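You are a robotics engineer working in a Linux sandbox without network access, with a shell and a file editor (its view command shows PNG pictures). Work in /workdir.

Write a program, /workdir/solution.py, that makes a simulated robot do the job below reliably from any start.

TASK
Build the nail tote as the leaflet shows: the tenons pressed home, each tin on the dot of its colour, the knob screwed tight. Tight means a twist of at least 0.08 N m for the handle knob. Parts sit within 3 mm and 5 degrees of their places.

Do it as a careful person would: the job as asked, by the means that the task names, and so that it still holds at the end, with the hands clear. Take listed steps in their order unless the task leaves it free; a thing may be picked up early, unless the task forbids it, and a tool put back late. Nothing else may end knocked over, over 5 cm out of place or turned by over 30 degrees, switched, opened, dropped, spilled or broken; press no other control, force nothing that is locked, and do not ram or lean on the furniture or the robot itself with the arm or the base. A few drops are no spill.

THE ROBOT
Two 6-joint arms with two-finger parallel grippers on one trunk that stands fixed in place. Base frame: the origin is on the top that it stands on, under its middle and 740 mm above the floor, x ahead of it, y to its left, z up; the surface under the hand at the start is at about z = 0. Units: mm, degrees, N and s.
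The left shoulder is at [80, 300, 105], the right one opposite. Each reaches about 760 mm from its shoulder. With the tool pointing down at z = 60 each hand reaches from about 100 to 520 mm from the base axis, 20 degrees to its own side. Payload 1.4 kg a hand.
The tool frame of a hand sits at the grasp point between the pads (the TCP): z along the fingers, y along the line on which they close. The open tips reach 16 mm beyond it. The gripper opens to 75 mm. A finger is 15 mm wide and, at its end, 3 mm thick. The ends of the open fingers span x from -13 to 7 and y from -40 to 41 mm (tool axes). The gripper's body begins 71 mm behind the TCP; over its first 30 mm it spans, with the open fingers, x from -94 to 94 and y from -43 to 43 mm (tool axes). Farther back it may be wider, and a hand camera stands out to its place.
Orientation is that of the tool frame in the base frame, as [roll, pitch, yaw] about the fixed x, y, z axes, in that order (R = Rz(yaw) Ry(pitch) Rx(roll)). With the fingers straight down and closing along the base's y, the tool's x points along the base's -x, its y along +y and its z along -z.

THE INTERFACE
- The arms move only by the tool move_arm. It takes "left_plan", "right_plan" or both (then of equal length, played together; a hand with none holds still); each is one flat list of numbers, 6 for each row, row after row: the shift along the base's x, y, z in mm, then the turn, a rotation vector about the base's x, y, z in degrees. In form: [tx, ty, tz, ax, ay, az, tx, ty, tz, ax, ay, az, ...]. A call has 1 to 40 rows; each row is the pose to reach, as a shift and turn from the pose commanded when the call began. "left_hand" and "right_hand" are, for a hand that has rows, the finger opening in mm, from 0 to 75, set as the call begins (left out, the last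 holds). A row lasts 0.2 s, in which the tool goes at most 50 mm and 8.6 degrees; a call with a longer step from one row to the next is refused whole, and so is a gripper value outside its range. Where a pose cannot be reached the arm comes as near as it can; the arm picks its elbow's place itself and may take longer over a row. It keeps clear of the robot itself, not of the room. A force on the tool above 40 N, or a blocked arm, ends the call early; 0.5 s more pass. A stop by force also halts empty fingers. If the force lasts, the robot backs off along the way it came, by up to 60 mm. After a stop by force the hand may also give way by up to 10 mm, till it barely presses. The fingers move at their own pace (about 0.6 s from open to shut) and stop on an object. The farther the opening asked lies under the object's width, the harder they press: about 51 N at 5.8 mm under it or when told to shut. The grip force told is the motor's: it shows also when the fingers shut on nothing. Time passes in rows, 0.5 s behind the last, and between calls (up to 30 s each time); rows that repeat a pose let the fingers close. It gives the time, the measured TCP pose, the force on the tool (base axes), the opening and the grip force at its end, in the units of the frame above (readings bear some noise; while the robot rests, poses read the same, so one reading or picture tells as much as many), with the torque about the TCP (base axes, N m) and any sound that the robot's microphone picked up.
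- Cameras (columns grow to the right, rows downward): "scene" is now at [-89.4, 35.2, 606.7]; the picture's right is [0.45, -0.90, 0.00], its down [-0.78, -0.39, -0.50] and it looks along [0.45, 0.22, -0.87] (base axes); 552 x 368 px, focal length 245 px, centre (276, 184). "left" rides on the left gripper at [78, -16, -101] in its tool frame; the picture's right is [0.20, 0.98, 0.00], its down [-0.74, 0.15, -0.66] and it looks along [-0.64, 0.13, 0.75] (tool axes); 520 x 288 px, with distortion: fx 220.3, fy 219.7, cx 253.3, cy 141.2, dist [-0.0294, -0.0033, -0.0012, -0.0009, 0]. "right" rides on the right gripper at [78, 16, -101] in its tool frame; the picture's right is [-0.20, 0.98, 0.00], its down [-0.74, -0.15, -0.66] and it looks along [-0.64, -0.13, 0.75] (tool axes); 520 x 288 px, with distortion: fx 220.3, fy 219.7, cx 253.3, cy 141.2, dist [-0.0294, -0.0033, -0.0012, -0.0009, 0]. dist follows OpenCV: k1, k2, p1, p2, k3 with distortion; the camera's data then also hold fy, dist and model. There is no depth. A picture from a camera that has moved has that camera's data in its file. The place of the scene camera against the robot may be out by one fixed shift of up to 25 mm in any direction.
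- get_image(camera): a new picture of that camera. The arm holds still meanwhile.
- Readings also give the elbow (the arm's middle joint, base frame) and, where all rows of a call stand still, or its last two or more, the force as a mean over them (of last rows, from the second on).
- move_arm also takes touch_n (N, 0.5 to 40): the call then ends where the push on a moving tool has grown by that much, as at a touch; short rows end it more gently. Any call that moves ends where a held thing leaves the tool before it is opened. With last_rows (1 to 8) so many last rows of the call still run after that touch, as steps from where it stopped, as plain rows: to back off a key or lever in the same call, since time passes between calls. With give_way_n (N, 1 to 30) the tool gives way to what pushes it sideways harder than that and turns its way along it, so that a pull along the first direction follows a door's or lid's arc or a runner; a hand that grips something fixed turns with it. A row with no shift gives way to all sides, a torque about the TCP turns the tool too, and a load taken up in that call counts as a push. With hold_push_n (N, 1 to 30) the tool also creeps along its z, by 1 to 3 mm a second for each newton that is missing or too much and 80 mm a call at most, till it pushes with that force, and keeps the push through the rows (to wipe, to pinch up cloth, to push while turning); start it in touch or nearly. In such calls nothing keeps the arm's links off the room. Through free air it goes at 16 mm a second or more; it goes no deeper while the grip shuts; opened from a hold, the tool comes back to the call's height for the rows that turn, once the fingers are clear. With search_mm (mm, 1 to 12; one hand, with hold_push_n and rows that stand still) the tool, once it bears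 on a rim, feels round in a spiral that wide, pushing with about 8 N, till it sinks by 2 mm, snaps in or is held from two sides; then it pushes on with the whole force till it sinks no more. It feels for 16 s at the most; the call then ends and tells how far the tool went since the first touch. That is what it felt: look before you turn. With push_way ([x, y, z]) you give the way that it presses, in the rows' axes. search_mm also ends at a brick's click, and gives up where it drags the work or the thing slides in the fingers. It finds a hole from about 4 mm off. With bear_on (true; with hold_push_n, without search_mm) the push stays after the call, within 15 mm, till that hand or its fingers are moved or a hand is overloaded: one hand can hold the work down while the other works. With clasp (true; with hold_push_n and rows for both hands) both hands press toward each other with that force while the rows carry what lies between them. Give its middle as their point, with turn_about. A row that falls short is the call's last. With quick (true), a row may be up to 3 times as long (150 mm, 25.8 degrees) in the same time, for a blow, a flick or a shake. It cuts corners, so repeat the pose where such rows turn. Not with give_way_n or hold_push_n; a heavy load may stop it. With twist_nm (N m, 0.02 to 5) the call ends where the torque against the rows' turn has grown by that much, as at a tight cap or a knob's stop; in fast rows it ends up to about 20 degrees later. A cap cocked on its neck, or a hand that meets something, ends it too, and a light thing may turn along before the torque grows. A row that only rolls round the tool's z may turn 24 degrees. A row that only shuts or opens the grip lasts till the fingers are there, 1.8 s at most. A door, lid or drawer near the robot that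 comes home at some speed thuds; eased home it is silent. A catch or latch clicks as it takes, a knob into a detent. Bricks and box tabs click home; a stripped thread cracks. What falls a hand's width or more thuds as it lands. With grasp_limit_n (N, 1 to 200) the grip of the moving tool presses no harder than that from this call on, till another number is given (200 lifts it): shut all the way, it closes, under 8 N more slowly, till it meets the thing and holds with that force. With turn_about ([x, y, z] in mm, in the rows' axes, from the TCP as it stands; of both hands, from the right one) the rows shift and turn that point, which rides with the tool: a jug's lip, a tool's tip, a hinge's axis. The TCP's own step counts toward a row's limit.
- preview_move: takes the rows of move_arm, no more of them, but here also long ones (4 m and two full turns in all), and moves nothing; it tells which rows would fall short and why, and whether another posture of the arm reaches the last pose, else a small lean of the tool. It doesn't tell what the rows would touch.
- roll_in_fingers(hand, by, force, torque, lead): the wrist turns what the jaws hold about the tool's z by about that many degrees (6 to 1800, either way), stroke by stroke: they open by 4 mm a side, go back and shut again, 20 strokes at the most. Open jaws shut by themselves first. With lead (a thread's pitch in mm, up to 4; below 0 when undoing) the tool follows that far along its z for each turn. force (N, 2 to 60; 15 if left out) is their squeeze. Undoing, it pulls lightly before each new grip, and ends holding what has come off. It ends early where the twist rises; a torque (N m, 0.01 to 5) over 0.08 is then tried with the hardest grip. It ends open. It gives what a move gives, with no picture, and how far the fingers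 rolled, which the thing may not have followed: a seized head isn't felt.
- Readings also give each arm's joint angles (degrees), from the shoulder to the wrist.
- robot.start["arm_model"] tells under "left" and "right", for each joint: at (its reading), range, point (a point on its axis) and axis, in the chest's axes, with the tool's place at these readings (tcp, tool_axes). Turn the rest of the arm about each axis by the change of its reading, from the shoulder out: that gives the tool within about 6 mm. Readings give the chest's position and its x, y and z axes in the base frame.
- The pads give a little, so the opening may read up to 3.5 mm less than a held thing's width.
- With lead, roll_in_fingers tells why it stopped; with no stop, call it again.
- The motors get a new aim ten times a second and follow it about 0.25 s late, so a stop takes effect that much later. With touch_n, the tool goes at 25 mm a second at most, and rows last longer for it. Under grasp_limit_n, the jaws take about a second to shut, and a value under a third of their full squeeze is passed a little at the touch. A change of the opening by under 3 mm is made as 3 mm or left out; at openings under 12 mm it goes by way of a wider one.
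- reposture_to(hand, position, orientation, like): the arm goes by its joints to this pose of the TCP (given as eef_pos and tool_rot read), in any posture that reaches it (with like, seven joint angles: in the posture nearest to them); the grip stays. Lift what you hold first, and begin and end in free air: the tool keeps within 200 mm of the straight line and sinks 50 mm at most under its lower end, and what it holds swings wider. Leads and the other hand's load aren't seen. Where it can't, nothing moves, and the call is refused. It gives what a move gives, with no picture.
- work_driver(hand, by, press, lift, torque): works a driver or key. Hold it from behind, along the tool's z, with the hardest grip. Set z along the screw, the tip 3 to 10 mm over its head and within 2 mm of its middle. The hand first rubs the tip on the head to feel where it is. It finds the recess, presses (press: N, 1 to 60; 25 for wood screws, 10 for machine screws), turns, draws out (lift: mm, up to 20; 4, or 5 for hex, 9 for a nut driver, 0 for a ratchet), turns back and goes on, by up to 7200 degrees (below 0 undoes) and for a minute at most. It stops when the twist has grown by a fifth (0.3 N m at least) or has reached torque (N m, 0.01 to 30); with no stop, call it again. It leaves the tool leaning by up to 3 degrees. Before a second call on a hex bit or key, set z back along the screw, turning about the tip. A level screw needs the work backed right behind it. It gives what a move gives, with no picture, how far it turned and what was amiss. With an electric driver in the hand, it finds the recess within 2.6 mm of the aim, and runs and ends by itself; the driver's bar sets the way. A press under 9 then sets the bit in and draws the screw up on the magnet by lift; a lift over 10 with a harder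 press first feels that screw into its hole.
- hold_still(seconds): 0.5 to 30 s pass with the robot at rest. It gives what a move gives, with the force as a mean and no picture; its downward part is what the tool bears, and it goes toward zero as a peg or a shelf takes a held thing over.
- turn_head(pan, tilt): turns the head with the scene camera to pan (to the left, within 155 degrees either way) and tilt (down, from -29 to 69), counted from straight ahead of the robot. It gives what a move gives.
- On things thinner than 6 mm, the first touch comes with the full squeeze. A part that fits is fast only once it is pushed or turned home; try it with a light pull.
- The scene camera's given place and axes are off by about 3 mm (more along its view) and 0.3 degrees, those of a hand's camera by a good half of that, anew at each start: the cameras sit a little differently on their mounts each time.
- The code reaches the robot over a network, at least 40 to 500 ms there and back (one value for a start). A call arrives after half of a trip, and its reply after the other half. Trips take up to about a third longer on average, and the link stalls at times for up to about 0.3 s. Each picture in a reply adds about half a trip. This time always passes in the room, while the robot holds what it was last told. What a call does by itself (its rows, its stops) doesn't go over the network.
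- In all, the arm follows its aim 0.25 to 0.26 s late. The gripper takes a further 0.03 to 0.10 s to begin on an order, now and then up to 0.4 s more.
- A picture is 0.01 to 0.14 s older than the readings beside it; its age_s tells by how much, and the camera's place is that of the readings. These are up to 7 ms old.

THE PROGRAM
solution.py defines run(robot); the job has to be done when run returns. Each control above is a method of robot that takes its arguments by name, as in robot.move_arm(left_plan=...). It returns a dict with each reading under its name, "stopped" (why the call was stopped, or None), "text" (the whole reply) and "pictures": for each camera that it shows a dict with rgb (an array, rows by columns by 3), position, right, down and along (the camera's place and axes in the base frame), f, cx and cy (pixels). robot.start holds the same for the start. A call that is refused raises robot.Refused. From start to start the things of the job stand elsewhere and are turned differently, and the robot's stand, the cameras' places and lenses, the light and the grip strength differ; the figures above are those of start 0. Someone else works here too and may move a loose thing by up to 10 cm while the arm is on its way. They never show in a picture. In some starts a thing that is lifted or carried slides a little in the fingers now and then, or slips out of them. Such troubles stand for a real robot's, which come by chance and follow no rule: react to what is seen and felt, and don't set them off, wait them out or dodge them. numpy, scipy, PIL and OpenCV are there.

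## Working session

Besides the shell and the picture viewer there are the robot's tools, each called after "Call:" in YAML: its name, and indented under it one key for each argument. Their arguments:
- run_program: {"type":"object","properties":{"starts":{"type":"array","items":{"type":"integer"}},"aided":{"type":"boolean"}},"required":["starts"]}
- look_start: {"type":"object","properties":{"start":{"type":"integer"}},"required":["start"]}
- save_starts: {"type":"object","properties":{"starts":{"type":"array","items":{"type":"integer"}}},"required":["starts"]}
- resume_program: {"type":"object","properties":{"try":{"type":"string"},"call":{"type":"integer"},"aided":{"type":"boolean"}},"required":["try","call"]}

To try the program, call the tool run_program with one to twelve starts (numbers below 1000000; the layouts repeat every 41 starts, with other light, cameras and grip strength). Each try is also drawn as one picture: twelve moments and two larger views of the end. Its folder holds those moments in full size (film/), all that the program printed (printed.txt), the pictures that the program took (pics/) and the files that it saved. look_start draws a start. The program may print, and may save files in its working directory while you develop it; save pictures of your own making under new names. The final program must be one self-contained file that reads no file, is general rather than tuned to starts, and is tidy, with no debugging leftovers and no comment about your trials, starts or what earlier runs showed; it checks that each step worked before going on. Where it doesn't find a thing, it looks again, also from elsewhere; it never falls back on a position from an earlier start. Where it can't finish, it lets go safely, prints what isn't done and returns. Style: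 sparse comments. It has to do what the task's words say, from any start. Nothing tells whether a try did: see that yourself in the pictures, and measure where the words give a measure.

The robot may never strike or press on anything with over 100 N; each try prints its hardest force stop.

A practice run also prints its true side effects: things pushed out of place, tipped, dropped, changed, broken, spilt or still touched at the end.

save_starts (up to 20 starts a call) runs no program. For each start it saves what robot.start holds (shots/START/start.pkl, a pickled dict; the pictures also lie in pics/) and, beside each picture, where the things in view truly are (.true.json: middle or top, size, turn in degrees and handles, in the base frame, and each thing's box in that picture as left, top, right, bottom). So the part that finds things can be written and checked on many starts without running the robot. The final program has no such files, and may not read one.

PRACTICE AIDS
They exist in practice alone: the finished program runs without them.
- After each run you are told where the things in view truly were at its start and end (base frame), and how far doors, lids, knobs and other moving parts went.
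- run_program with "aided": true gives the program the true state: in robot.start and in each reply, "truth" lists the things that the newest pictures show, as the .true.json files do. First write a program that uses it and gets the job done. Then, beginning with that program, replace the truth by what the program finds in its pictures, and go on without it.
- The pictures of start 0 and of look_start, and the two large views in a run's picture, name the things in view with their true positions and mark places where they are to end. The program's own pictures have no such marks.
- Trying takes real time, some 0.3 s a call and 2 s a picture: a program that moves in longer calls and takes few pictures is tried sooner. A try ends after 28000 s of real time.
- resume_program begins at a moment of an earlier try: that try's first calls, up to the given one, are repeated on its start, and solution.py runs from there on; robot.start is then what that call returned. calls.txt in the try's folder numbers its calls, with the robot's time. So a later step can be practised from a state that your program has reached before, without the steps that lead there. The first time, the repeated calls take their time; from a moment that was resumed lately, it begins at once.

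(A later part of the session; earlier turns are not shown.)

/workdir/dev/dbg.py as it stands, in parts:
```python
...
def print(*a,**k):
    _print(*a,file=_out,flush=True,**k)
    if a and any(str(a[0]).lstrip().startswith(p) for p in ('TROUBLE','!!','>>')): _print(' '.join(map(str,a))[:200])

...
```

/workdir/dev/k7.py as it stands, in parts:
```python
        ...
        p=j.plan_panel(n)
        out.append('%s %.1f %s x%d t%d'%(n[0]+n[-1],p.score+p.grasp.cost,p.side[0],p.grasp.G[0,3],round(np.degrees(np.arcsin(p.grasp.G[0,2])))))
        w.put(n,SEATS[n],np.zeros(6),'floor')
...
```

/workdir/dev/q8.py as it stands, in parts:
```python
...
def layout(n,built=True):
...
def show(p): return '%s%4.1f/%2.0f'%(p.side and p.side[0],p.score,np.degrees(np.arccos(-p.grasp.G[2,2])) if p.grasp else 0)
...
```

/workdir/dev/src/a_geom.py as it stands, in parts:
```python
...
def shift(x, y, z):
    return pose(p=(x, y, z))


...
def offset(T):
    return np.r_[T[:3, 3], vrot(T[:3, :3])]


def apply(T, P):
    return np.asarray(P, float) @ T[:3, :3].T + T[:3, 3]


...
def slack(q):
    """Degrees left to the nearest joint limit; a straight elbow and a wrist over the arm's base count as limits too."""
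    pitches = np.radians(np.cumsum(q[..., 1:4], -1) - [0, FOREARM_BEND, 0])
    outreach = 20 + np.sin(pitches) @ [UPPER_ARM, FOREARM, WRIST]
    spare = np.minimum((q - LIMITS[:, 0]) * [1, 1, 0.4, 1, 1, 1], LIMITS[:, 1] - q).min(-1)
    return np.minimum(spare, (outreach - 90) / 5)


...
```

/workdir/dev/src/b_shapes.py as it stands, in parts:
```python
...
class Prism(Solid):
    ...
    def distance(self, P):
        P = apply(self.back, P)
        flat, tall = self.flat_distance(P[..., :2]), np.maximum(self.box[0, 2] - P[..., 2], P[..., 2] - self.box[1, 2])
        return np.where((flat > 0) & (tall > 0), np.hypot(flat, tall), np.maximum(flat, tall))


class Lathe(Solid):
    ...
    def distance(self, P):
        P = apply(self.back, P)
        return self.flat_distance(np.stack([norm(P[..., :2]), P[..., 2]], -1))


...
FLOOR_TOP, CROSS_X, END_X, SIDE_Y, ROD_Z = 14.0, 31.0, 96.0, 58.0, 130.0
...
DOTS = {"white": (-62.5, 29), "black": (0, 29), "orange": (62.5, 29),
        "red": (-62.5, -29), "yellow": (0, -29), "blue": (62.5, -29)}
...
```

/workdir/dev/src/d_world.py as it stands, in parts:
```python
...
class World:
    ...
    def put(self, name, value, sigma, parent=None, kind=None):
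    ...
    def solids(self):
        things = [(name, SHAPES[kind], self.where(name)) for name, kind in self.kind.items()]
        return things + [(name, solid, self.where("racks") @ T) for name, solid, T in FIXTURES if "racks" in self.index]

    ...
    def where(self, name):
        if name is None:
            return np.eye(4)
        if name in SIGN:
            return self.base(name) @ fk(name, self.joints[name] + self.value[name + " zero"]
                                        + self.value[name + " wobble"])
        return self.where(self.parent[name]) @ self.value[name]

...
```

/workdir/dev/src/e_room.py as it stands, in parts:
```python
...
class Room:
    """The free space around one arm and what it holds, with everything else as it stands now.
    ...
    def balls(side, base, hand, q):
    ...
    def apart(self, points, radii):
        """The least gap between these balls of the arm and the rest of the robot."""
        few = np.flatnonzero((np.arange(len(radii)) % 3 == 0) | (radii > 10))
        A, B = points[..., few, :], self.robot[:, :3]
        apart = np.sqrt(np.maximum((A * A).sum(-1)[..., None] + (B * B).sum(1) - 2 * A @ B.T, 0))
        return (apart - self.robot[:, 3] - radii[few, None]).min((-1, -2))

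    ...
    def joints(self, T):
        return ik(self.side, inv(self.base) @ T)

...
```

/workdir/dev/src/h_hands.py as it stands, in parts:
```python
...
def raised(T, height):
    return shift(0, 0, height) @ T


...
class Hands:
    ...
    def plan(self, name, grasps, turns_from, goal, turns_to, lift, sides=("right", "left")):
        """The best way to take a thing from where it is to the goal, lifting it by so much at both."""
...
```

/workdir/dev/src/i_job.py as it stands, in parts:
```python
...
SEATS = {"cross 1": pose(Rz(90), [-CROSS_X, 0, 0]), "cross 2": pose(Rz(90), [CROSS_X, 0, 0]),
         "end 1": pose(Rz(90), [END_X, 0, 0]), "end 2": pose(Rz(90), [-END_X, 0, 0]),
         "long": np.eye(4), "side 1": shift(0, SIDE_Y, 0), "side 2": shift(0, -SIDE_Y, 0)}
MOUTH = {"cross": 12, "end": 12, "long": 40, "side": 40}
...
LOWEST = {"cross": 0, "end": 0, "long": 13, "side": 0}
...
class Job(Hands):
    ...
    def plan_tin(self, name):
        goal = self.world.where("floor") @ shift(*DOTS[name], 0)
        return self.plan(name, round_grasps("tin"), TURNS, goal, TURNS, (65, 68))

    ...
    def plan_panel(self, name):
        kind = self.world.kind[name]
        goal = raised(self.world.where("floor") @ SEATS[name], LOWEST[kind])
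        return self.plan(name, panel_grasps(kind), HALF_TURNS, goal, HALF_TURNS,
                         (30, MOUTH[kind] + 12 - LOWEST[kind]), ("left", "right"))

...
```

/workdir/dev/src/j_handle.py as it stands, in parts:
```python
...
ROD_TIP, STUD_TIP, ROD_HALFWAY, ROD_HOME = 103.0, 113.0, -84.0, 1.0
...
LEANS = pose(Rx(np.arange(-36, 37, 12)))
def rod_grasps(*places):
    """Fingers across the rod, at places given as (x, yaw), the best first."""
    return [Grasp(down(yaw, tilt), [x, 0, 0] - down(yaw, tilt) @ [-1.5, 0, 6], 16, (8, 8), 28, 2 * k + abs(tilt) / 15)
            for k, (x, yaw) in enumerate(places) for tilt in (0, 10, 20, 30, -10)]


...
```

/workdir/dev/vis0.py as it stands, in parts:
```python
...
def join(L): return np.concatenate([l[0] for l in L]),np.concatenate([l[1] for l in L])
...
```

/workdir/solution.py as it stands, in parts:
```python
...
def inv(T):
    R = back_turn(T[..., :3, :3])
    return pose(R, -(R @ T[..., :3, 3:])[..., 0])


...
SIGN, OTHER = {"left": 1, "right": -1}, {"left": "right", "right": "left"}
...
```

```bash
cd /workdir/dev; cat src/i_*.py src/j_*.py
```

```text
# ---------------------------------------------------------------- the job

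SEATS = {"cross 1": pose(Rz(90), [-CROSS_X, 0, 0]), "cross 2": pose(Rz(90), [CROSS_X, 0, 0]),
         "end 1": pose(Rz(90), [END_X, 0, 0]), "end 2": pose(Rz(90), [-END_X, 0, 0]),
         "long": np.eye(4), "side 1": shift(0, SIDE_Y, 0), "side 2": shift(0, -SIDE_Y, 0)}
MOUTH = {"cross": 12, "end": 12, "long": 40, "side": 40}
THICK = {"cross": 8, "end": 12, "long": 8, "side": 8}
LOWEST = {"cross": 0, "end": 0, "long": 13, "side": 0}


def panel_grasps(kind):
    height, rise = {"cross": (35, 31), "end": (130, 48)}.get(kind, (39, 27))
    places = {"cross": (-20, 20, -40, 40, 46), "end": (0,), "long": (-50, -55, -60), "side": (-12, -6, 0, 8, -55, -70)}
    return [Grasp(down(0, tilt), [x, 0, height], THICK[kind], (6.5, 6.5), rise, abs(tilt) / 12 + abs(x) / 20)
            for x in places[kind] for tilt in (0, 8, 15, 22, 30, 40, -8, -15)]


class Job(Hands):
    def loose(self):
        return [name for name in (*DOTS, "knob") if self.world.parent[name] is None]

    def work_place(self):
        """A pose for the floor that both arms work well at, clear of the racks and of as many tins as can be."""
        world, floor = self.world, SHAPES["floor"]
        room = Room(world, "left", without=("right", "floor", *self.loose()))
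        places = [pose(Rz(-90), [x, y, FLOOR_TOP]) for x in range(225, 271, 5) for y in range(45, 101, 5)]
        return min(places, key=lambda T: 30 * max(0, 22 - room.spare(apply(T, floor.bulk)).min())
                   + 25 * len(self.in_the_way(T)) + norm(T[:2, 3] - [250, 70]))

    def in_the_way(self, T):
        floor = SHAPES["floor"]
        return [name for name in self.loose() if floor.distance(apply(inv(T), self.world.where(name)[:3, 3])) < 42]

    def set_floor(self):
        world, place = self.world, self.work_place()
        for name in self.in_the_way(place):
            self.move_aside(name, place)
        grasps = [Grasp(down(yaw, tilt), [0, 0, 7 + tilt / 8], 54, (2.5, 2.5), 20, tilt / 5)
                  for yaw in (90, 270) for tilt in (0, 10, 20)]
        plan = self.plan("floor", grasps, STILL, place, STILL, (75, 75))
        self.pick("floor", plan, 75)
        self.put_down("floor", plan, place, 75)

    def plan_tin(self, name):
        goal = self.world.where("floor") @ shift(*DOTS[name], 0)
        return self.plan(name, round_grasps("tin"), TURNS, goal, TURNS, (65, 68))

    def set_tin(self, name):
        world, rig = self.world, self.rig
        if self.plan_tin(name).score < 0:
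            self.move_aside(name, world.where("floor"), lambda: self.plan_tin(name))
        plan = self.plan_tin(name)
        side, seat = plan.side, shift(*DOTS[name], 0) @ plan.turn_to
        print("  tin", side, round(plan.score, 1), plan.grasp.cost * 15)
        self.pick(name, plan, 65)
        self.go(side, self.tool_for(name, raised(seat, 68)))
        self.look(side)
        foot = world.value[name][:3, 3]
        rig.settle(side, self.tool_for(name, raised(seat, 62)), 1.5, foot, (1, 1, 0.1, 0.5, 0.5, 0.1), 3)
        rig.line(side, self.tool_for(name, raised(seat, 6)), 10)
        self.look(side)
        rig.line(side, self.tool_for(name, raised(seat, 1.5)), 4)
        for _ in range(4):
            self.look(side)
            foot = world.value[name][:3, 3]
            if rig.settle(side, self.tool_for(name, raised(seat, 1.5)), 1.0, foot, (1, 1, 0.35, 0.3, 0.3, 0.02), 3):
                break
        b = offset(inv(seat) @ self.in_tote(name))
        world.put(name, shift(*self.in_tote(name)[:2, 3], 0), [1.2, 1.2, 0.1, 0.1, 0.1, 0], "floor")
        self.release(side)
        self.look(side)
        print("  set", b, world.value[name][:2, 3] - DOTS[name])
        if self.off_dot(name) > 2.2:
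            raise Trouble(f"the {name} tin is off its dot")

    def off_dot(self, name):
        return norm(self.in_tote(name)[:2, 3] - DOTS[name])

    def plan_panel(self, name):
        kind = self.world.kind[name]
        goal = raised(self.world.where("floor") @ SEATS[name], LOWEST[kind])
        return self.plan(name, panel_grasps(kind), HALF_TURNS, goal, HALF_TURNS,
                         (30, MOUTH[kind] + 12 - LOWEST[kind]), ("left", "right"))

    def tool_for(self, name, T):
        """The tool pose that brings a held thing to a pose in the tote's frame."""
        return self.world.where("floor") @ T @ inv(self.world.value[name])

    def in_tote(self, name):
        return inv(self.world.where("floor")) @ self.world.where(name)

    def look_both(self, side):
        self.look(side)
        self.look(OTHER[side])

    def fit_panel(self, name):
        world, rig = self.world, self.rig
        kind, plan = world.kind[name], self.plan_panel(name)
        side, seat, mouth = plan.side, SEATS[name] @ plan.turn_to, MOUTH[kind]
        self.pick(name, plan, 30)
        self.go(side, self.tool_for(name, raised(seat, mouth + 22) @ pose(Rz(35 * (kind == "long")))))
        keys = apply(world.where("floor") @ seat, [[x, 0, mouth - 8] for x in (-60, -30, 0, 30, 60)])
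        later = [self.tool_for(name, raised(seat, height)) for height in (mouth + 5, 0)]
        self.watch(OTHER[side], keys, (75 if mouth < 20 else 45) * SIGN[side], later=later)
        world.unsettle(name, 1.0)
        self.look_both(side)
        if not (self.enter_tenon if mouth < 20 else self.enter_notches)(name, side, seat):
            raise Trouble(f"the {name} does not go in")
        world.put(name, seat, [0.2, 0.2, 0.8, 0.4, 0.4, 0.3], "floor")
        self.release(plan.side)
        world.unsettle("floor", 1.5)
        self.look_both(side)

    def enter_tenon(self, name, side, seat):
        """Dips one corner of the tenon into the slot, pushes it into the slot's corner and rights the panel."""
        world, rig, half = self.world, self.rig, THICK[self.world.kind[name]] / 2
        room = Room(world, side, without=(name, "floor"), loaded=False)

        def tipped(signs, along, across, height, nod, lean):
            corner = np.array([30, half, -12]) * signs
            T = pose(Ry(nod * signs[0]) @ Rx(-lean * signs[1]), np.array([30 - along, half - across, height]) * signs)
            return self.tool_for(name, seat @ T @ shift(*-corner))

        inset = 1 + 0.45 * half
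        stages = [(0, (4, inset, 4, 6, 8), (0, 0, 0)), (3, (4, inset, -0.8, 6, 8), (0, 0, -2)),
                  (3, (4, 0, -2, 6, 8), (0, 2.6, -2)), (4, (4, 0, -2.5, 6, 0), (0, 1, -1)),
                  (3, (0, 0, -3, 6, 0), (1.3, 0, -0.5)), (5, (0, 0, -8, 0, 0), (1.3, 0, -3)),
                  (3, (0, 0, -11, 0, 0), (0, 0, -4))]
        grip = inv(world.value[name])[0, 3]
        corners = sorted((-min(room.ease(tipped((a, b, 1), *stages[0][1])), 8) - a * grip / 30, (a, b, 1))
                         for a in (1, -1) for b in (1, -1))
        corners = [signs for cost, signs in corners if cost < 0] or [corners[0][1]]
        for _, signs in zip(range(7), itertools.cycle(corners)):
            corner = np.array([30, half, -12]) * signs
            rig.line(side, tipped(signs, 4, inset, 7, 6, 8), 12)
            self.look_both(side)
            tip = apply(world.value[name], corner)
            rig.settle(side, tipped(signs, *stages[0][1]), 1.3, tip, (0.7, 0.7, 0.5, 0.5, 0.5, 1), 3)
            axes, log = (world.where("floor") @ seat)[:3, :3] * signs, []
            for k, ((_, a, push_a), (rows, b, push_b)) in enumerate(zip(stages, stages[1:])):
                shares = (np.arange(rows) + 1)[:, None] / rows
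                rig.guide(side, [tipped(signs, *v) for v in a + shares * np.subtract(b, a)],
                          (push_a + shares * np.subtract(push_b, push_a)) @ axes.T, tip)
                depth = -apply(self.in_tote(name), corner)[2]
                log.append(depth)
                if k == 2 and depth < 1.0:
                    break
            rig.relax(side)
            print("  tenon", signs, np.array(log), offset(inv(seat) @ self.in_tote(name)))
            if self.in_tote(name)[2, 3] < 5.5:
                return True
            rig.line(side, raised(world.where(side), 8 + max(depth, 0)), 8)
            world.unsettle("floor", 1.5)
            world.unsettle(name, 1.0)
        return False

    def enter_notches(self, name, side, seat):
        """Lowers a board into its notches; where it is held up, it is set right again and wriggled."""
        world, rig, lowest = self.world, self.rig, LOWEST[self.world.kind[name]]
        hover = 44
        for attempt in range(7):
            rig.line(side, self.tool_for(name, raised(seat, hover)), 10)
            self.look_both(side)
            middle = world.value[name][:3, 3]
            rig.settle(side, self.tool_for(name, raised(seat, hover)), 0.8, middle, (1, 1, 0.2, 0.5, 0.5, 1.5), 4)
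            log = [offset(inv(seat) @ self.in_tote(name))]
            for goal in (33, 13, -2):
                if max(goal, lowest - 2) < hover - 4:
                    rig.line(side, self.tool_for(name, raised(seat, max(goal, lowest - 2))), 6)
                    if self.in_tote(name)[2, 3] > max(goal, lowest - 2) + 4:
                        break
            height = self.in_tote(name)[2, 3]
            print("  notch", log[0], offset(inv(seat) @ self.in_tote(name)))
            if height < lowest + 3.5:
                return True
            hover = height + 4
            world.unsettle("floor", 0.7)
            world.unsettle(name, 1.0)
        return False

    def press_home(self, name):
        """Presses on the middle of a panel's top edge until its tenon snaps."""
        world, rig, tall = self.world, self.rig, self.world.kind[name] == "end"
        opening = 6 if tall else 24
        grasps = [Grasp(down(yaw, tilt), UP * (154 if tall else 40) - 16 * down(yaw, tilt)[:, 2], opening, (0, 0),
                        14, tilt / 10) for yaw in (range(0, 360, 15) if tall else (90, 270)) for tilt in (0, 10, 20, 30)]
        plan = self.plan(name, grasps, STILL, world.where(name), STILL, (14, 14), ("left", "right"))
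        side = plan.side
        self.go(side, raised(world.where(name) @ plan.grasp.G, 15), opening=opening)
        self.look(side)
        T = world.where(name) @ plan.grasp.G
        rig.settle(side, raised(T, 15), 1.2, (0, 0, 16), tries=3)
        rig.line(side, raised(T, -3), 8)
        for force in (12, 17, 22, 27):
            snapped = "snap" in rig.press(side, -force * UP, (0, 0, 16), 3)["text"]
            if snapped:
                break
        rig.relax(side)
        rig.line(side, raised(T, 15), 12)
        print("  press", name, force, snapped)
        return snapped


# ---------------------------------------------------------------- the handle

ROD_TIP, STUD_TIP, ROD_HALFWAY, ROD_HOME = 103.0, 113.0, -84.0, 1.0
ROLL_FROM, ROLL_TO = -15, 105
LEANS = pose(Rx(np.arange(-36, 37, 12)))


def rod_grasps(*places):
    """Fingers across the rod, at places given as (x, yaw), the best first."""
    return [Grasp(down(yaw, tilt), [x, 0, 0] - down(yaw, tilt) @ [-1.5, 0, 6], 16, (8, 8), 28, 2 * k + abs(tilt) / 15)
            for k, (x, yaw) in enumerate(places) for tilt in (0, 10, 20, 30, -10)]


class Handle(Job):
    def rod_at(self, plan, tip, roll=0.0):
        """The tool pose that holds the rod level with the end of its shaft at this point of the tote."""
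        return self.tool_for("rod", pose(Rx(roll), tip) @ shift(-ROD_TIP, 0, 0) @ plan.turn_to)

    def rod_tip(self):
        return apply(self.in_tote("rod"), [ROD_TIP, 0, 0])

    def feed_rod(self, plan, x, pace=8):
        self.rig.line(plan.side, self.rod_at(plan, [x, 0, ROD_Z]), pace)
        self.world.doubt("floor", [2, 0.7, 0, 0, 0, 0.3])
        self.world.unsettle("rod", 0.7)
        self.look_both(plan.side)
        return self.rod_tip()[0]

    def wriggle_rod(self, plan, face):
        """Leans the rod's end lightly on the rim of the hole, and circles and rolls it until it slips in."""
        rig, side, aim = self.rig, plan.side, np.array([face + 4, 0, ROD_Z])
        tip, push = apply(self.world.value["rod"], [ROD_TIP, 0, 0]), 1.5 * self.world.where("floor")[:3, 0]
        rig.settle(side, self.rod_at(plan, aim - [7, 0, 0]), 0.8, tip, (1, 0.25, 1, 0.4, 0.4, 0.4), 3)
        log = [self.rod_tip() - [face, 0, ROD_Z]]
        shares = (0.25, 0.5, 0.75, 1)
        rig.guide(side, [self.rod_at(plan, aim - [7 * (1 - t), 0, 0]) for t in shares], np.outer(shares, push), tip)
        for turns in np.arange(1, 31).reshape(3, 10) / 10:
            log.append(self.rod_tip() - [face, 0, ROD_Z])
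            if self.rod_tip()[0] > face + 5.5:
                break
            poses = [self.rod_at(plan, aim + Rx(360 * t)[1] * 1.7 * t, 9 * np.sin(2 * np.pi * t)) for t in turns]
            rig.guide(side, poses, [push] * 10, tip)
        print("  wriggle", *log, self.rod_tip() - [face, 0, ROD_Z])

    def thread_rod(self, plan, face, stop):
        """Feeds the held rod through the hole that opens at x = face, until its middle is at stop."""
        side = plan.side
        self.feed_rod(plan, self.rod_tip()[0])
        self.feed_rod(plan, face - 20)
        self.watch(OTHER[side], apply(self.world.where("floor"), [[face - k, 0, ROD_Z] for k in (15, 30, 60)]),
                   30 * SIGN[side], 40, 170, [self.rod_at(plan, [face + 16, 0, ROD_Z])])
        self.look_both(side)
        for attempt in range(9):
            for depth in (-14, -4)[attempt % 3 > 0:]:
                self.feed_rod(plan, face + depth)
            self.wriggle_rod(plan, face)
            if self.rod_tip()[0] > face + 3.5 and self.feed_rod(plan, face + 13, 4) > face + 8:
                break
        else:
            raise Trouble("the rod does not go through its hole")
        self.rig.line(side, self.rod_at(plan, [stop + ROD_TIP, 0, ROD_Z]), 10)
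        print("  rod", offset(self.in_tote("rod")))

    def start_rod(self):
        world = self.world
        goal = world.where("floor") @ shift(ROD_HALFWAY, 0, ROD_Z)
        plan = self.plan("rod", rod_grasps((-36, 180), (-25, 180), (-90, 0)), LEANS, goal, LEANS, (40, 0), ("left",))
        print("  plan", plan.score, offset(plan.grasp.G), offset(plan.turn_from), offset(plan.turn_to))
        self.pick("rod", plan, 40)
        self.go(plan.side, self.rod_at(plan, [-END_X - 36, 0, ROD_Z]))
        self.thread_rod(plan, -END_X - 6, ROD_HALFWAY)
        world.put("rod", pose(Ry(2), [self.in_tote("rod")[0, 3], 0, ROD_Z]), [2, 1, 1, 0, 2.5, 2], "floor")
        self.release(plan.side)

    def finish_rod(self):
        world = self.world
        goal = world.where("floor") @ shift(ROD_HOME, 0, ROD_Z)
        plan = self.plan("rod", rod_grasps((30, 0), (30, 180), (15, 0)), LEANS, goal, LEANS, (0, 0), ("left",))
        print("  plan", plan.score, offset(plan.grasp.G), offset(plan.turn_from), offset(plan.turn_to))
        self.take("rod", plan)
        self.thread_rod(plan, END_X - 6, ROD_HOME + 2)
        world.put("rod", shift(self.in_tote("rod")[0, 3], 0, ROD_Z - 0.4), [2, 0.3, 0.2, 0, 0.1, 0.1], "floor")
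        self.release(plan.side)

    def knob_face(self):
        """The middle of the knob's flat face, in the right tool's frame."""
        held = self.world.load("right") == "knob"
        return (self.world.value["knob"] if held else inv(self.plans["right"].grasp.G))[:3, 3]

    def knob_at(self, gap, roll):
        """The right tool's pose with the knob's flat face this far from the rod's shoulder."""
        middle = pose(Ry(-90) @ Rz(roll + 180), [self.rod_tip()[0] + gap, 0, ROD_Z - 0.3])
        return self.world.where("floor") @ middle @ shift(*-self.knob_face())

    def knob_gap(self):
        return self.in_tote("knob")[0, 3] - self.rod_tip()[0]

    def plan_knob(self):
        here = self.world.where("knob")
        return self.plan("knob", round_grasps("knob", (0,)), TURNS, here, TURNS, (60, 60), ("right",))

    def hold_rod(self):
        """The left hand keeps the rod from turning."""
        world = self.world
        grasps = rod_grasps((-62, 0), (-48, 180))
        self.take("rod", self.plan("rod", grasps, LEANS[2:5], world.where("rod"), STILL, (0, 0), ("left",)))

    def start_knob(self):
        """Sets the knob on the stud and turns it until a light pull no longer parts the two."""
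        world, rig = self.world, self.rig
        if self.plan_knob().score < 0:
            self.move_aside("knob", world.where("floor"), self.plan_knob)
        self.pick("knob", self.plan_knob(), 60)
        self.look("right")
        self.go("right", self.knob_at(40, ROLL_TO))
        for roll in (ROLL_TO, 45, ROLL_FROM):
            rig.line("right", self.knob_at(40, roll), 35)
            self.look("right")
        rig.line("right", self.knob_at(20, ROLL_FROM), 10)
        if not world.load("left"):
            self.watch("left", apply(world.where("floor"), [[x, 0, ROD_Z] for x in (112, 124)]), -75, 40, 150)
            self.look_both("left")
        self.hold_rod()
        axis = world.where("floor")[:3, 0]
        rig.press("left", 3 * axis)
        self.look("left")
        hold = world.where("left")
        for attempt in range(6):
            self.turn_knob_on(min(1.5 * attempt, 5), -(4 + attempt % 2) * axis)
            a = self.knob_gap()
            rig.line("left", shift(*-10 * axis) @ hold, 3)
            caught = self.knob_gap() < 12.5
            print("  knob", round(a, 1), round(self.knob_gap(), 1), rig.miss("left", hold)[:3])
            if not caught:
                rig.line("right", self.knob_at(30, ROLL_FROM), 30)
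            rig.line("left", hold, 3)
            if caught:
                return
            rig.press("left", 3 * axis)
        raise Trouble("the knob does not catch its thread")

    def turn_knob_on(self, radius, push):
        """One stroke with the knob pushed onto the stud, circling by radius to find it."""
        rig = self.rig
        for gap in (20, 13):
            rig.line("right", self.knob_at(gap, ROLL_FROM), 6)
            self.look("right")
            face = self.knob_face()
            rig.settle("right", self.knob_at(gap, ROLL_FROM), 0.7, face, (1, 0.25, 1, 0.4, 0.05, 0.4), 4)
        rig.guide("right", [self.knob_at(gap, ROLL_FROM) for gap in (12, 11, 10, 9, 8)], np.outer((0, 0, 0.5, 1, 1), push), face)
        for t in np.linspace(0, 1, 31)[1:].reshape(3, 10):
            circling = circle(radius, n=10) * np.sin(np.pi * np.minimum(1.5 * t, 1))[:, None]
            rolls = ROLL_FROM + (ROLL_TO - ROLL_FROM) * t
            rig.guide("right", [self.knob_at(8, roll) @ shift(*xy, 0) for roll, xy in zip(rolls, circling)], [push] * 10, face)

    def stroke(self, roll, opening, **options):
        rig, arm = self.rig, self.rig.arms["right"]
        start = heading((inv(self.knob_at(0, 0)) @ self.world.where("right"))[:, 0])
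        path = [rig.reading_for("right", self.knob_at(0, start + (roll - start) * t)) for t in rig.easing(15)]
        return rig.send("right", [arm.aim] * 3 + arm.lead(path), opening, **options)

    def tighten_knob(self):
        """Screws the knob on, stroke by stroke, until both hands have felt the twist twice."""
        world, rig, arm = self.world, self.rig, self.rig.arms["right"]
        axis, tight = world.where("floor")[:3, 0], 0
        world.put("knob", pose(Ry(90), [END_X + 10, 0, ROD_Z]), [0.3, 0.3, 2, 0, 0, 0], "floor")
        for k in range(40):
            self.stroke(ROLL_FROM, 44)
            if k % 3 == 0:
                world.unsettle("floor", 0.7)
                self.look_both("right")
            rig.settle("right", self.knob_at(0, ROLL_FROM), 1.5, self.knob_face(), (1, 0.5, 1, 0.4, 0.05, 0.4), 2)
            stopped = self.stroke(ROLL_TO, 0, twist_nm=0.2)["stopped"]
            if arm.opening < 20:
                raise Dropped("knob")
            twist = (arm.torque - rig.arms["left"].torque) @ axis / 2
            print("  stroke", k, round(twist, 2), bool(stopped), arm.opening)
            tight = tight + 1 if stopped or twist > 0.13 else 0
            if tight == 2:
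                break
        rig.relax("right")
        rig.grip("right", 44)
        rig.line("right", world.where("right") @ shift(0, 0, -40), 14)
        world.put("rod", shift(0, 0, ROD_Z - 0.4), [1, 0.3, 0.2, 0, 0.1, 0.1], "floor")
        self.release("left")
        if tight < 2:
            raise Trouble("the knob does not get tight")
```

```bash
cd /workdir/dev; cat q8.py lib.py off.py sub.py; time python3 q8.py 0 5
```

```text
from off import *
import sys
class R: pass
def layout(n,built=True):
    r=R(); r.start=pickle.load(open(f'../shots/{n}/start.pkl','rb')); j=Build(r); w=j.world
    for s in SIGN: j.rig.view(s,r.start['pictures'][s],False)
    tr={t['name']:t for f in glob.glob(f'../shots/{n}/pics/*.true.json') for t in json.load(open(f))['things']}
    s=[1]*6
    for k,t in tr.items():
        c=np.array(t['centre'])
        if k=='tote floor': w.put('floor',pose(Rz(t['yaw']),c+[0,0,7]),s,kind='floor')
        elif k=='long divider':
            w.put('racks',shift(c[0],c[1],0),s)
            for m,T in RACKED.items(): w.put(m,T,s,'racks',m.split()[0])
        elif k.endswith('nail tin'): w.put(k.split()[0],pose(p=c-[0,0,29]),s,kind='tin')
        elif k=='handle knob': w.put('knob',pose(p=c-[0,0,11]),s,kind='knob')
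    for k in DOTS:
        if k not in w.kind: w.put(k,shift(250,-200,0),s,kind='tin')
    if built:
        place=j.work_place()
        for k in j.in_the_way(place): w.value[k]=j.free_spots(k,place)[0]
        w.value['floor']=place
    return j,w
def show(p): return '%s%4.1f/%2.0f'%(p.side and p.side[0],p.score,np.degrees(np.arccos(-p.grasp.G[2,2])) if p.grasp else 0)
if __name__=='__main__':
  for n in map(int,sys.argv[1:]):
    j,w=layout(n); out='%2d K%s F%s'%(n,w.value['racks'][:2,3],w.value['floor'][:2,3]); t0=time.time()
    for k in SEATS:
        p=j.plan_panel(k); out+=' '+show(p) if p.score<7 else ''; w.put(k,SEATS[k],[1]*6,'floor')
    out+=' |'
    for k in DOTS:
        out+=' '+k[:3]+' '+show(j.plan_tin(k)); w.put(k,shift(*DOTS[k],0),[1]*6,'floor')
    p=j.plan("rod", rod_grasps((-36, 180), (-25, 180)), LEANS, w.where("floor") @ shift(ROD_HALFWAY, 0, ROD_Z), LEANS, (40, 0), ("left",))
    print(out,'| rod',show(p),'knob',show(j.plan_knob()),'%.0fs'%(time.time()-t0))
import glob,os,pickle,json,time
_d=os.path.dirname(os.path.abspath(__file__))
exec(compile(''.join(open(f).read() for f in sorted(glob.glob(_d+'/src/*.py'))),'all.py','exec'))
np.set_printoptions(precision=2,suppress=True,linewidth=200)
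def loadpic(f):
    d=json.load(open(f.replace('.png','.json'))); d['rgb']=cv2.imread(f)[...,::-1].copy(); return View(f.split('_')[-1][:-4],d)
def overlay(w,v,names,k=2,mask=True):
    im=cv2.resize(v.rgb,None,fx=k,fy=k,interpolation=cv2.INTER_CUBIC)
    if mask:
        for c in cv2.findContours(cv2.resize(v.free,None,fx=k,fy=k,interpolation=0),cv2.RETR_LIST,cv2.CHAIN_APPROX_NONE)[0]: cv2.polylines(im,[c],True,(255,0,255))
    for o in w.outlines(v,names).values():
        for u in v.pixel(o.points): cv2.circle(im,(int((u[0]+.5)*k),int((u[1]+.5)*k)),1 if k>2 else 0,(0,255,255),-1)
    return im if v.camera=='scene' else im[::-1,::-1]
def save(ims,cols=2,out='/tmp/a.png'):
    w=max(i.shape[1] for i in ims); h=max(i.shape[0] for i in ims); M=np.zeros((h*((len(ims)+cols-1)//cols),w*cols,3),np.uint8)
    for k,i in enumerate(ims): M[h*(k//cols):h*(k//cols)+i.shape[0],w*(k%cols):w*(k%cols)+i.shape[1]]=i
    cv2.imwrite(out,M[...,::-1])
def readpose(d,side):
    r,p,y=d[side+'_tool_rot']; return pose(Rz(y)@Ry(p)@Rx(r),d[side+'_eef_pos'])
def from_truth(w,truth,sig=.5):
    cnt={}
    for t in truth:
        n=t['name']; c=np.array(t['centre']); s=[sig,sig,.1,.1,.1,sig]
        def num(k): cnt[k]=cnt.get(k,0)+1; return '%s %d'%(k,cnt[k])
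        if n=='tote floor': w.put('floor',pose(Rz(t['yaw']),c+[0,0,7]),s,kind='floor')
        elif n=='long divider': w.put('long',pose(Rz(t['yaw']),c-[0,0,20]),s,kind='long')
        elif n=='tote side': w.put(num('side'),pose(Rz(t['yaw']),c-[0,0,20]),s,kind='side')
        elif n=='cross divider': w.put(num('cross'),pose(Rz(t['yaw']+90),c-[0,0,14]),s,kind='cross')
        elif n=='tote end': w.put(num('end'),pose(Rz(t['yaw']+90),c-[0,0,71]),s,kind='end')
        elif n=='handle rod': w.put('rod',pose(Rz(-90),c),[1,1,1,.1,.5,.5],kind='rod')
        elif n.endswith('tin'): w.put(n.split()[0],pose(p=c-[0,0,29]),s,kind='tin')
        elif n=='handle knob': w.put('knob',pose(p=c-[0,0,11]),s,kind='knob')

def replay(run,k):
    d,vd,png,names,a=pickle.load(open(glob.glob(f'/workdir/runs/{run}{"" if os.path.isdir("/workdir/runs/"+run) else "*"}/s%03d.pkl'%k)[0],'rb'))
    w=World(); w.__dict__.update(d); im=cv2.imdecode(png,-1); T=vd['read']
    v=View(vd['camera'],dict(rgb=im[...,:3],right=T[:3,0],down=T[:3,1],along=T[:3,2],position=T[:3,3],f=vd['focal'][0],fy=vd['focal'][1],cx=vd['centre'][0]+.5,cy=vd['centre'][1]+.5,dist=vd['lens']))
    v.free=np.ascontiguousarray(im[...,3]); return w,v,names,a
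from lib import *
class Stub:
    class Refused(Exception): pass
def offline(run,tag=None,pic=None):
    job=Build.__new__(Build); job.plans={}; job.rig=Rig.__new__(Rig); w=World()
    if pic: w=replay(run,pic)[0]
    else:
        d,arms,n,extra=pickle.load(open(glob.glob(f'/workdir/runs/{run}*/ck_{tag}.pkl')[0],'rb')); w.__dict__.update(d)
    job.world=job.rig.world=w; return job,w
def sub(f,a,b):
    import glob
    p=glob.glob('/workdir/dev/src/'+f+'*')[0]; s=open(p).read(); assert s.count(a)==1,(f,a,s.count(a)); open(p,'w').write(s.replace(a,b))
def cut(f,a,b,new):
    "replace from the start of a up to (not including) b"
    import glob
    p=glob.glob('/workdir/dev/src/'+f+'*')[0]; s=open(p).read(); assert s.count(a)==1,(f,a,s.count(a)); i=s.index(a); j=s.index(b,i+len(a)) if b else len(s); open(p,'w').write(s[:i]+new+s[j:])
 0 K[335.  90.] F[225.  70.] l-7.5/15 | whi r 7.9/42 bla r 8.5/10 ora l 1.3/42 red l 2.3/10 yel l 4.1/ 0 blu r 7.9/ 0 | rod l-0.5/10 knob r11.9/ 0 1s
 5 K[435. -10.] F[250.  45.] l-11.9/ 0 l-0.7/22 l-7.9/40 | whi r 7.8/42 bla r 8.2/10 ora l 1.3/42 red r 9.0/42 yel r11.2/10 blu r 6.0/ 0 | rod l-0.5/10 knob r12.0/ 0 1s
real	0m3.107s
user	0m3.179s
sys	0m0.016s
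```

```bash
cd /workdir/dev; cat > q9.py <<'E'
from q8 import *
def why(w,side,opening,name,T,sight=True):
    room=Room(w,side,opening,(name,OTHER[side]),False,sight=sight); q=room.joints(T)
    P,r=room.balls(side,room.base,room.hand,q); gain=np.ones(len(r)); gain[:len(room.hand)]=np.interp(room.hand[:,2],[-55,-10,10],[1,3,4])
    out=[]
    for n,s,F in w.solids():
        if n==name: continue
        g=(s.distance(apply(inv(F),P))-r)*gain; k=g.argmin(); out.append((g[k],n,k, room.hand[k] if k<len(room.hand) else 'limb%d'%(k-len(room.hand))))
    out.sort(key=lambda o:o[0]); h=((P[:,2]-r)*gain)
    return 'slack %.1f robot %.1f table %.1f '%(room.slack(q),room.apart(P,r),2*h.min())+' '.join('%s %.1f %s'%(n,g,b) for g,n,k,b in out[:2])
def explain(j,name,p,goal,lift):
    w=j.world; print(name,show(p),offset(p.grasp.G))
    for T,o,h in ((w.where(name)@p.turn_from@p.grasp.G,p.grasp.openings[0],lift[0]),(goal@p.turn_to@p.grasp.G,p.grasp.openings[1],lift[1])):
        for X in (T,p.grasp.out(T),raised(T,h)): print('    ',why(w,p.side,o,name,X))
if __name__=='__main__':
  for n in map(int,sys.argv[1:]):
    j,w=layout(n)
    for k in SEATS:
        p=j.plan_panel(k); kind=w.kind[k]
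        if p.score<3: explain(j,k,p,raised(w.where('floor')@SEATS[k],LOWEST[kind]),(30,MOUTH[kind]+12-LOWEST[kind]))
        w.put(k,SEATS[k],[1]*6,'floor')
    for k in DOTS:
        p=j.plan_tin(k)
        if p.score<5: explain(j,k,p,w.where('floor')@shift(*DOTS[k],0),(65,68))
        w.put(k,shift(*DOTS[k],0),[1]*6,'floor')
    goal=w.where("floor") @ shift(ROD_HALFWAY, 0, ROD_Z)
    p=j.plan("rod", rod_grasps((-36, 180), (-25, 180)), LEANS, goal, LEANS, (40, 0), ("left",)); explain(j,'rod',p,goal,(40,0))
E
python3 q9.py 0 5
```

```text
long l-7.5/15 [ -50.    0.   39.    0. -165.    0.]
     slack 19.0 robot 98.6 table 141.9 rails 21.9 [ -7.39 -12.11  14.5    1.61] side 1 23.4 [-66.92  22.23 -53.    11.73]
     slack 13.1 robot 98.3 table 200.7 cross 2 43.6 [-66.92 -22.23 -53.    11.73] side 1 45.6 [-66.92  22.23 -53.    11.73]
     slack 12.8 robot 98.0 table 207.2 cross 2 47.3 [-66.92 -22.23 -53.    11.73] side 1 48.1 [-66.92  22.23 -53.    11.73]
     slack 15.9 robot 94.8 table 192.0 end 2 -3.3 [ 62.4  -12.48 -77.24   3.  ] end 1 8.2 limb11
     slack 9.7 robot 94.6 table 250.8 end 2 6.3 [ 56.55 -11.31 -68.68   3.  ] end 1 21.3 [-86.  -17.5 -93.    8. ]
     slack 7.3 robot 94.1 table 276.9 end 2 7.5 [ 50.7  -10.14 -60.13   3.  ] end 1 25.2 [-86.   0. -93.   8.]
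orange l 1.3/42 [ -7.14   0.    58.4    0.   138.     0.  ]
     slack 32.6 robot 70.2 table 124.3 end 1 14.7 [  80.  -16. -104.   20.] side 2 19.9 [  80.  -16. -104.   20.]
     slack 32.0 robot 69.2 table 184.3 end 1 18.5 [  0.  37. -93.   8.] red 40.9 [  80.  -16. -104.   20.]
     slack 28.3 robot 85.7 table 254.3 end 1 35.7 [  0.  37. -93.   8.] side 2 63.9 [  80.  -16. -104.   20.]
     slack 22.5 robot 95.1 table 152.3 end 1 6.9 [-7.39 26.11 14.5   1.61] side 1 22.9 [ 4.89 26.11 14.5   1.61]
     slack 14.1 robot 94.9 table 212.3 end 1 38.8 [-66.92  36.23 -53.    11.73] black 49.6 [ 50.7  -10.14 -60.13   3.  ]
     slack 7.4 robot 94.6 table 288.3 end 1 61.9 [-25.79  36.23 -53.    11.73] black 73.3 [ 50.7  -10.14 -60.13   3.  ]
red l 2.3/10 [   0.09    0.     60.56    0.   -170.      0.  ]
     slack 17.0 robot 12.3 table 194.7 side 2 32.5 [-66.92 -42.73 -53.    11.73] end 1 35.6 [-66.92 -42.73 -53.    11.73]
     slack 17.6 robot 14.7 table 260.0 end 1 40.2 [-66.92 -42.73 -53.    11.73] side 2 58.7 [-66.92 -42.73 -53.    11.73]
     slack 16.8 robot 24.4 table 336.3 end 1 45.4 [-66.92 -42.73 -53.    11.73] end 2 78.4 [-86.  37. -71.   8.]
     slack 17.9 robot 91.4 table 225.2 end 2 6.8 [ 27.3   -5.46 -25.92   3.  ] long 13.6 [-7.39 26.11 14.5   1.61]
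     slack 11.0 robot 91.1 table 290.5 end 2 18.3 [ 44.85  -8.97 -51.58   3.  ] end 1 37.4 limb11
     slack 2.5 robot 90.8 table 373.3 end 2 38.5 [ 21.45  -4.29 -17.36   3.  ] end 1 53.9 [-86.  35. -71.   8.]
yellow l 4.1/ 0 [ -1.5   0.   59.5   0.  180.    0. ]
     slack 15.5 robot 5.4 table 219.5 end 2 9.7 [-86.  37. -71.   8.] red 36.7 [-66.92  42.73 -53.    11.73]
     slack 15.5 robot 5.4 table 284.8 end 2 15.0 [-86.  37. -71.   8.] red 62.0 [-66.92  42.73 -53.    11.73]
     slack 8.0 robot 35.5 table 361.0 end 2 31.3 [-66.92  42.73 -53.    11.73] red 92.2 [-66.92  42.73 -53.    11.73]
     slack 24.1 robot 74.0 table 249.9 cross 1 13.6 [ 4.89 26.11 14.5   1.61] cross 2 13.6 [ -7.39 -26.11  14.5    1.61]
     slack 17.3 robot 87.2 table 315.3 end 1 29.0 [-66.92 -36.23 -53.    11.73] end 2 48.2 [ -5.23  36.23 -53.    11.73]
     slack 8.7 robot 91.5 table 397.3 end 1 40.6 [-66.92 -36.23 -53.    11.73] end 2 54.7 [ -5.23  36.23 -53.    11.73]
rod l-0.5/10 [-35.56  -0.     6.17 179.32  -0.    15.69]
     slack 16.6 robot 98.1 table 60.3 board 14.1 limb11 cradle 14.6 [-22.22 -19.25  -6.     3.25]
     slack 10.5 robot 97.7 table 170.4 board 20.4 limb11 cradle 63.3 [-25.79 -27.73 -53.    11.73]
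     slack 8.4 robot 97.2 table 196.5 board 26.1 limb11 cradle 71.5 [-25.79 -27.73 -53.    11.73]
     slack 9.4 robot 68.7 table 375.1 end 2 1.3 [ 21.45  -4.29 -17.36   3.  ] red 111.0 [ -5.23  27.73 -53.    11.73]
     slack 8.4 robot 82.6 table 433.1 end 2 44.6 [ 4.89 17.61 14.5   1.61] red 135.1 [ -5.23  27.73 -53.    11.73]
     slack 9.4 robot 68.7 table 375.1 end 2 1.3 [ 21.45  -4.29 -17.36   3.  ] red 111.0 [ -5.23  27.73 -53.    11.73]
long l-11.9/ 0 [-50.   0.  39.   0. 180.   0.]
     slack 7.4 robot 109.7 table 183.5 rails 27.5 [ -7.39 -12.11  14.5    1.61] end 2 32.8 limb0
     slack -0.4 robot 110.6 table 242.3 end 2 26.8 limb0 side 1 61.8 [-46.35  22.23 -53.    11.73]
     slack -1.4 robot 110.8 table 248.9 end 2 25.6 limb0 side 1 64.4 [-66.92  22.23 -53.    11.73]
     slack 25.3 robot 93.0 table 233.6 end 2 -9.1 [ 44.88  -8.98 -51.65   3.  ] cross 1 11.5 [-11.09 -12.53   9.     2.02]
     slack 19.2 robot 92.6 table 292.4 end 2 -4.3 [ 50.74 -10.15 -60.21   3.  ] end 1 46.0 [-86.   0. -71.   8.]
     slack 16.5 robot 92.5 table 318.5 end 2 -9.1 [ 44.88  -8.98 -51.65   3.  ] end 1 46.6 [-86.   0. -71.   8.]
side 1 l-0.7/22 [ -6.   0.  39.   0. 158.   0.]
     slack 7.6 robot 109.9 table 153.6 rails 24.4 [ 4.89 12.11 14.5   1.61] end 2 30.8 limb0
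     slack 4.4 robot 110.3 table 207.6 end 2 28.2 limb0 board 59.8 limb11
     slack 2.4 robot 111.4 table 213.6 end 2 20.5 limb0 board 61.1 limb11
     slack 33.5 robot 93.0 table 173.6 end 2 2.2 [  80.  -16. -104.   20.] cross 1 2.6 [15.61 -3.12 -8.83  3.  ]
     slack 31.9 robot 92.4 table 227.6 end 2 10.4 [  80.  -16. -104.   20.] end 1 42.9 [-86. -35. -71.   8.]
     slack 29.6 robot 92.4 table 277.6 end 2 10.9 [  80.  -16. -104.   20.] end 1 48.2 [-86. -35. -71.   8.]
side 2 l-7.9/40 [  8.   0.  39.   0. 140.   0.]
     slack 8.6 robot 109.9 table 102.5 board 20.7 limb11 rails 28.6 [  4.89 -12.11  14.5    1.61]
     slack 6.4 robot 109.6 table 156.5 board 28.0 limb11 end 2 41.1 limb0
     slack 4.5 robot 110.7 table 162.5 board 29.7 limb11 end 2 33.5 limb0
     slack 28.3 robot 75.6 table 122.5 cross 1 -3.4 [ 27.32  -5.47 -25.96   3.  ] cross 2 9.6 [ -7.39 -12.11  14.5    1.61]
     slack 26.7 robot 84.4 table 176.5 end 2 20.5 [  0.  35. -93.   8.] cross 1 51.5 [ 44.88  -8.98 -51.65   3.  ]
     slack 28.3 robot 86.1 table 226.5 end 2 31.9 [  80.  -16. -104.   20.] cross 1 62.4 [ 50.74 -10.15 -60.21   3.  ]
orange l 1.3/42 [ -7.14   0.    58.4    0.   138.     0.  ]
     slack 33.8 robot 10.8 table 124.3 cross 2 16.8 [  80.  -16. -104.   20.] side 2 20.8 [  80.  -16. -104.   20.]
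     slack 32.4 robot 13.7 table 184.3 cross 2 34.5 [  80.  -16. -104.   20.] side 2 35.4 [  80.  -16. -104.   20.]
     slack 29.2 robot 10.9 table 254.3 end 1 62.4 [  80.  -16. -104.   20.] side 2 64.3 [  80.  -16. -104.   20.]
     slack 19.7 robot 98.0 table 152.3 end 1 6.9 [-7.39 26.11 14.5   1.61] side 1 22.9 [ 4.89 26.11 14.5   1.61]
     slack 11.4 robot 97.9 table 212.3 end 1 38.8 [-66.92  36.23 -53.    11.73] black 49.6 [ 50.74 -10.15 -60.21   3.  ]
     slack 4.5 robot 97.8 table 288.3 end 1 61.9 [-25.79  36.23 -53.    11.73] black 73.3 [ 50.74 -10.15 -60.21   3.  ]
rod l-0.5/10 [-35.56  -0.     6.17 179.32  -0.    15.69]
     slack 25.5 robot 99.1 table 88.0 cradle 21.0 [-22.22  19.25  -6.     3.25] board 44.3 limb11
     slack 21.0 robot 98.6 table 185.1 board 50.9 limb11 cradle 64.8 [-25.79  27.73 -53.    11.73]
     slack 18.6 robot 98.4 table 211.3 board 56.3 limb11 cradle 74.6 [-25.79 -27.73 -53.    11.73]
     slack 6.4 robot 86.7 table 375.1 end 2 1.3 [ 21.47  -4.29 -17.4    3.  ] red 111.0 [ -5.23  27.73 -53.    11.73]
     slack 6.8 robot 86.7 table 433.1 end 2 44.6 [ 4.89 17.61 14.5   1.61] red 135.1 [ -5.23  27.73 -53.    11.73]
     slack 6.4 robot 86.7 table 375.1 end 2 1.3 [ 21.47  -4.29 -17.4    3.  ] red 111.0 [ -5.23  27.73 -53.    11.73]
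```

```bash
cd /workdir/runs; ls | tr '\n' ' '; echo; grep -H -E "DROP|lies|left the|thud" */log.txt | cut -c1-220 | head -40
```

```text
002_start1 004_start1 005_start1 006_start1 007_start1 008_start10 008_start3 009_start3 010_start3 011_start3 012_start3 013_start3 014_start3 014_start5 015_start3 016_start0 016_start4 017_start15 017_start20 017_start4 017_start9 018_start20 018_start4 018_start9 019_start0 019_start20 019_start25 019_start9 020_start9 021_start9 022_start9 023_start9 024_start9 025_start9 026_start9 027_start9 028_start9 029_start9 030_start9 031_start9 032_start9 033_start9 034_start9 035_start9 036_start9 037_start9 038_start9 039_start0 039_start1 039_start2 039_start3 040_start0 041_start0 042_start1 042_start10 042_start11 042_start12 042_start2 042_start4 042_start5 042_start6 042_start7 042_start8 043_start0 043_start1 044_start0 044_start1 045_start0 045_start1 
018_start4/log.txt:  !! t=289 stopped in row 9 (left hand): the held thing left the tool; the commanded pose is now the measured one ['stopped in row 9 (left hand): the held thing left the tool; the commanded pose is now
018_start4/log.txt:  TROUBLE end 2 stopped in row 9 (left hand): the held thing left the tool;  pic 57 {'left': (array([240.6, 188.6, 191. ]), 0.0)}
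019_start20/log.txt:  !! t=61 stopped in row 7 (right hand): the held thing left the tool; the commanded pose is now the measured one ['stopped in row 7 (right hand): the held thing left the tool; the commanded pose is n
019_start20/log.txt:  TROUBLE floor stopped in row 7 (right hand): the held thing left the tool; pic 24 {'right': (array([187.8, -48.2, 122. ]), 0.0)}
019_start25/log.txt:  !! t=127 stopped in row 6 (left hand): the held thing left the tool; the commanded pose is now the measured one ['stopped in row 6 (left hand): the held thing left the tool; the commanded pose is no
019_start25/log.txt:  TROUBLE floor stopped in row 6 (left hand): the held thing left the tool;  pic 32 {'left': (array([274.3, 113.2, 104.2]), 0.0)}
039_start3/log.txt:>> DROP knob [255.9 -30.  143.9  70.3  68.6 -70.3]
042_start11/log.txt:  !! t=842 stopped in row 7 (right hand): the held thing left the tool; the commanded pose is now the measured one ['stopped in row 7 (right hand): the held thing left the tool; the commanded pose is 
042_start11/log.txt:>> DROP blue right t 842.6 [ 495.7 -267.5   65.1    0.2    0.     0.1]
042_start11/log.txt:>> lies [509.0, -269.0, 29.0] -10.0 0
042_start12/log.txt:  !! t=744 stopped in row 7 (left hand): the held thing left the tool; the commanded pose is now the measured one ['stopped in row 7 (left hand): the held thing left the tool; the commanded pose is no
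042_start12/log.txt:>> DROP orange left t 745.1 [ 299.6 -135.8   62.9    0.1    0.2  -27.3]
042_start12/log.txt:>> lies [313.0, -126.0, 29.0] 120.0 0
```

```bash
cd /workdir/runs; for d in 042_start8 041_start0 038_start9; do echo $d; grep -E "stroke|knob [0-9-]" $d/log.txt | grep -v see | awk '{printf "%s | ", $0}' | sed 's/  stroke//g' | cut -c1-1500; echo; done; grep -h "== CK" 042_start8/log.txt | awk '{printf "%s %s %s; ",$3,$4,$NF}'; echo; cat 042_start8/printed.txt | tail -5; ls 042_start8 | grep -v -E "^[so][0-9]"
```

```text
042_start8
  shows knob 18 0.78 |   knob 6.5 8.6 [-2.6 -3.3 -0. ] |  0 0.04 False 26.7 |  1 0.02 False 26.9 |  2 0.02 False 26.7 |  3 0.0 False 26.7 |  4 0.01 True 26.7 |  5 0.05 False 26.7 |  6 0.01 False 26.7 |  7 0.01 False 26.7 |  8 0.03 False 26.7 |  9 0.05 False 26.7 |  10 0.07 False 26.6 |  11 0.04 False 26.7 |  12 0.05 False 26.6 |  13 0.04 False 26.5 |  14 0.07 False 26.3 |  15 0.05 False 26.5 |  16 0.04 False 26.3 |  17 -0.01 True 26.5 |  18 -0.05 True 26.5 | 

041_start0
  shows knob 18 0.79 | 

038_start9

floor call 60.2; cross 1 91.7; cross 1 147.0; cross 2 172.4; cross 2 231.2; end 1 256.3; end 1 309.7; end 2 326.0; end 2 375.5; long call 388.7; side 1 455.3; side 2 518.8; white call 583.2; black call 652.3; orange call 694.4; red call 751.1; yellow call 799.7; blue call 842.7; rod call 876.9; rod 2 941.4; knob call 1466.5; tight call 1551.2; done call 1834.5; 
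  TROUBLE the arms would meet 225
  !! t=1621 stopped in row 15 (right hand): the torque grew by the amount asked; the commanded pose is now the measured one ['stops so far: 1, the hardest at 40 N', 'stopped in row 15 (right hand): th
  !! t=1796 stopped in row 9 (right hand): the torque grew by the amount asked; the commanded pose is now the measured one ['stops so far: 1, the hardest at 40 N', 'stopped in row 9 (right hand): the 
  !! t=1809 stopped in row 6 (right hand): the torque grew by the amount asked; the commanded pose is now the measured one ['stops so far: 1, the hardest at 40 N', 'stopped in row 6 (right hand): the 
>> verdict lon 0.0 sid 0.4 sid 0.3 red 1.2 yel 1.2 blu 1.7 whi 0.4 bla 2.2 ora 0.3 rod 1.0 cro 0.3 cro 0.4 end 0.2 end 0.0 kno 1.0
calls.txt
ck_black.pkl
ck_blue.pkl
ck_cross1.pkl
ck_cross1pressed.pkl
ck_cross2.pkl
ck_cross2pressed.pkl
ck_done.pkl
ck_end1.pkl
ck_end1pressed.pkl
ck_end2.pkl
ck_end2pressed.pkl
ck_floor.pkl
ck_knob.pkl
ck_long.pkl
ck_orange.pkl
ck_red.pkl
ck_rod.pkl
ck_rod2.pkl
ck_side1.pkl
ck_side2.pkl
ck_tight.pkl
ck_white.pkl
ck_yellow.pkl
film
film.png
fric.pkl
log.txt
pics
printed.txt
solution.py
```

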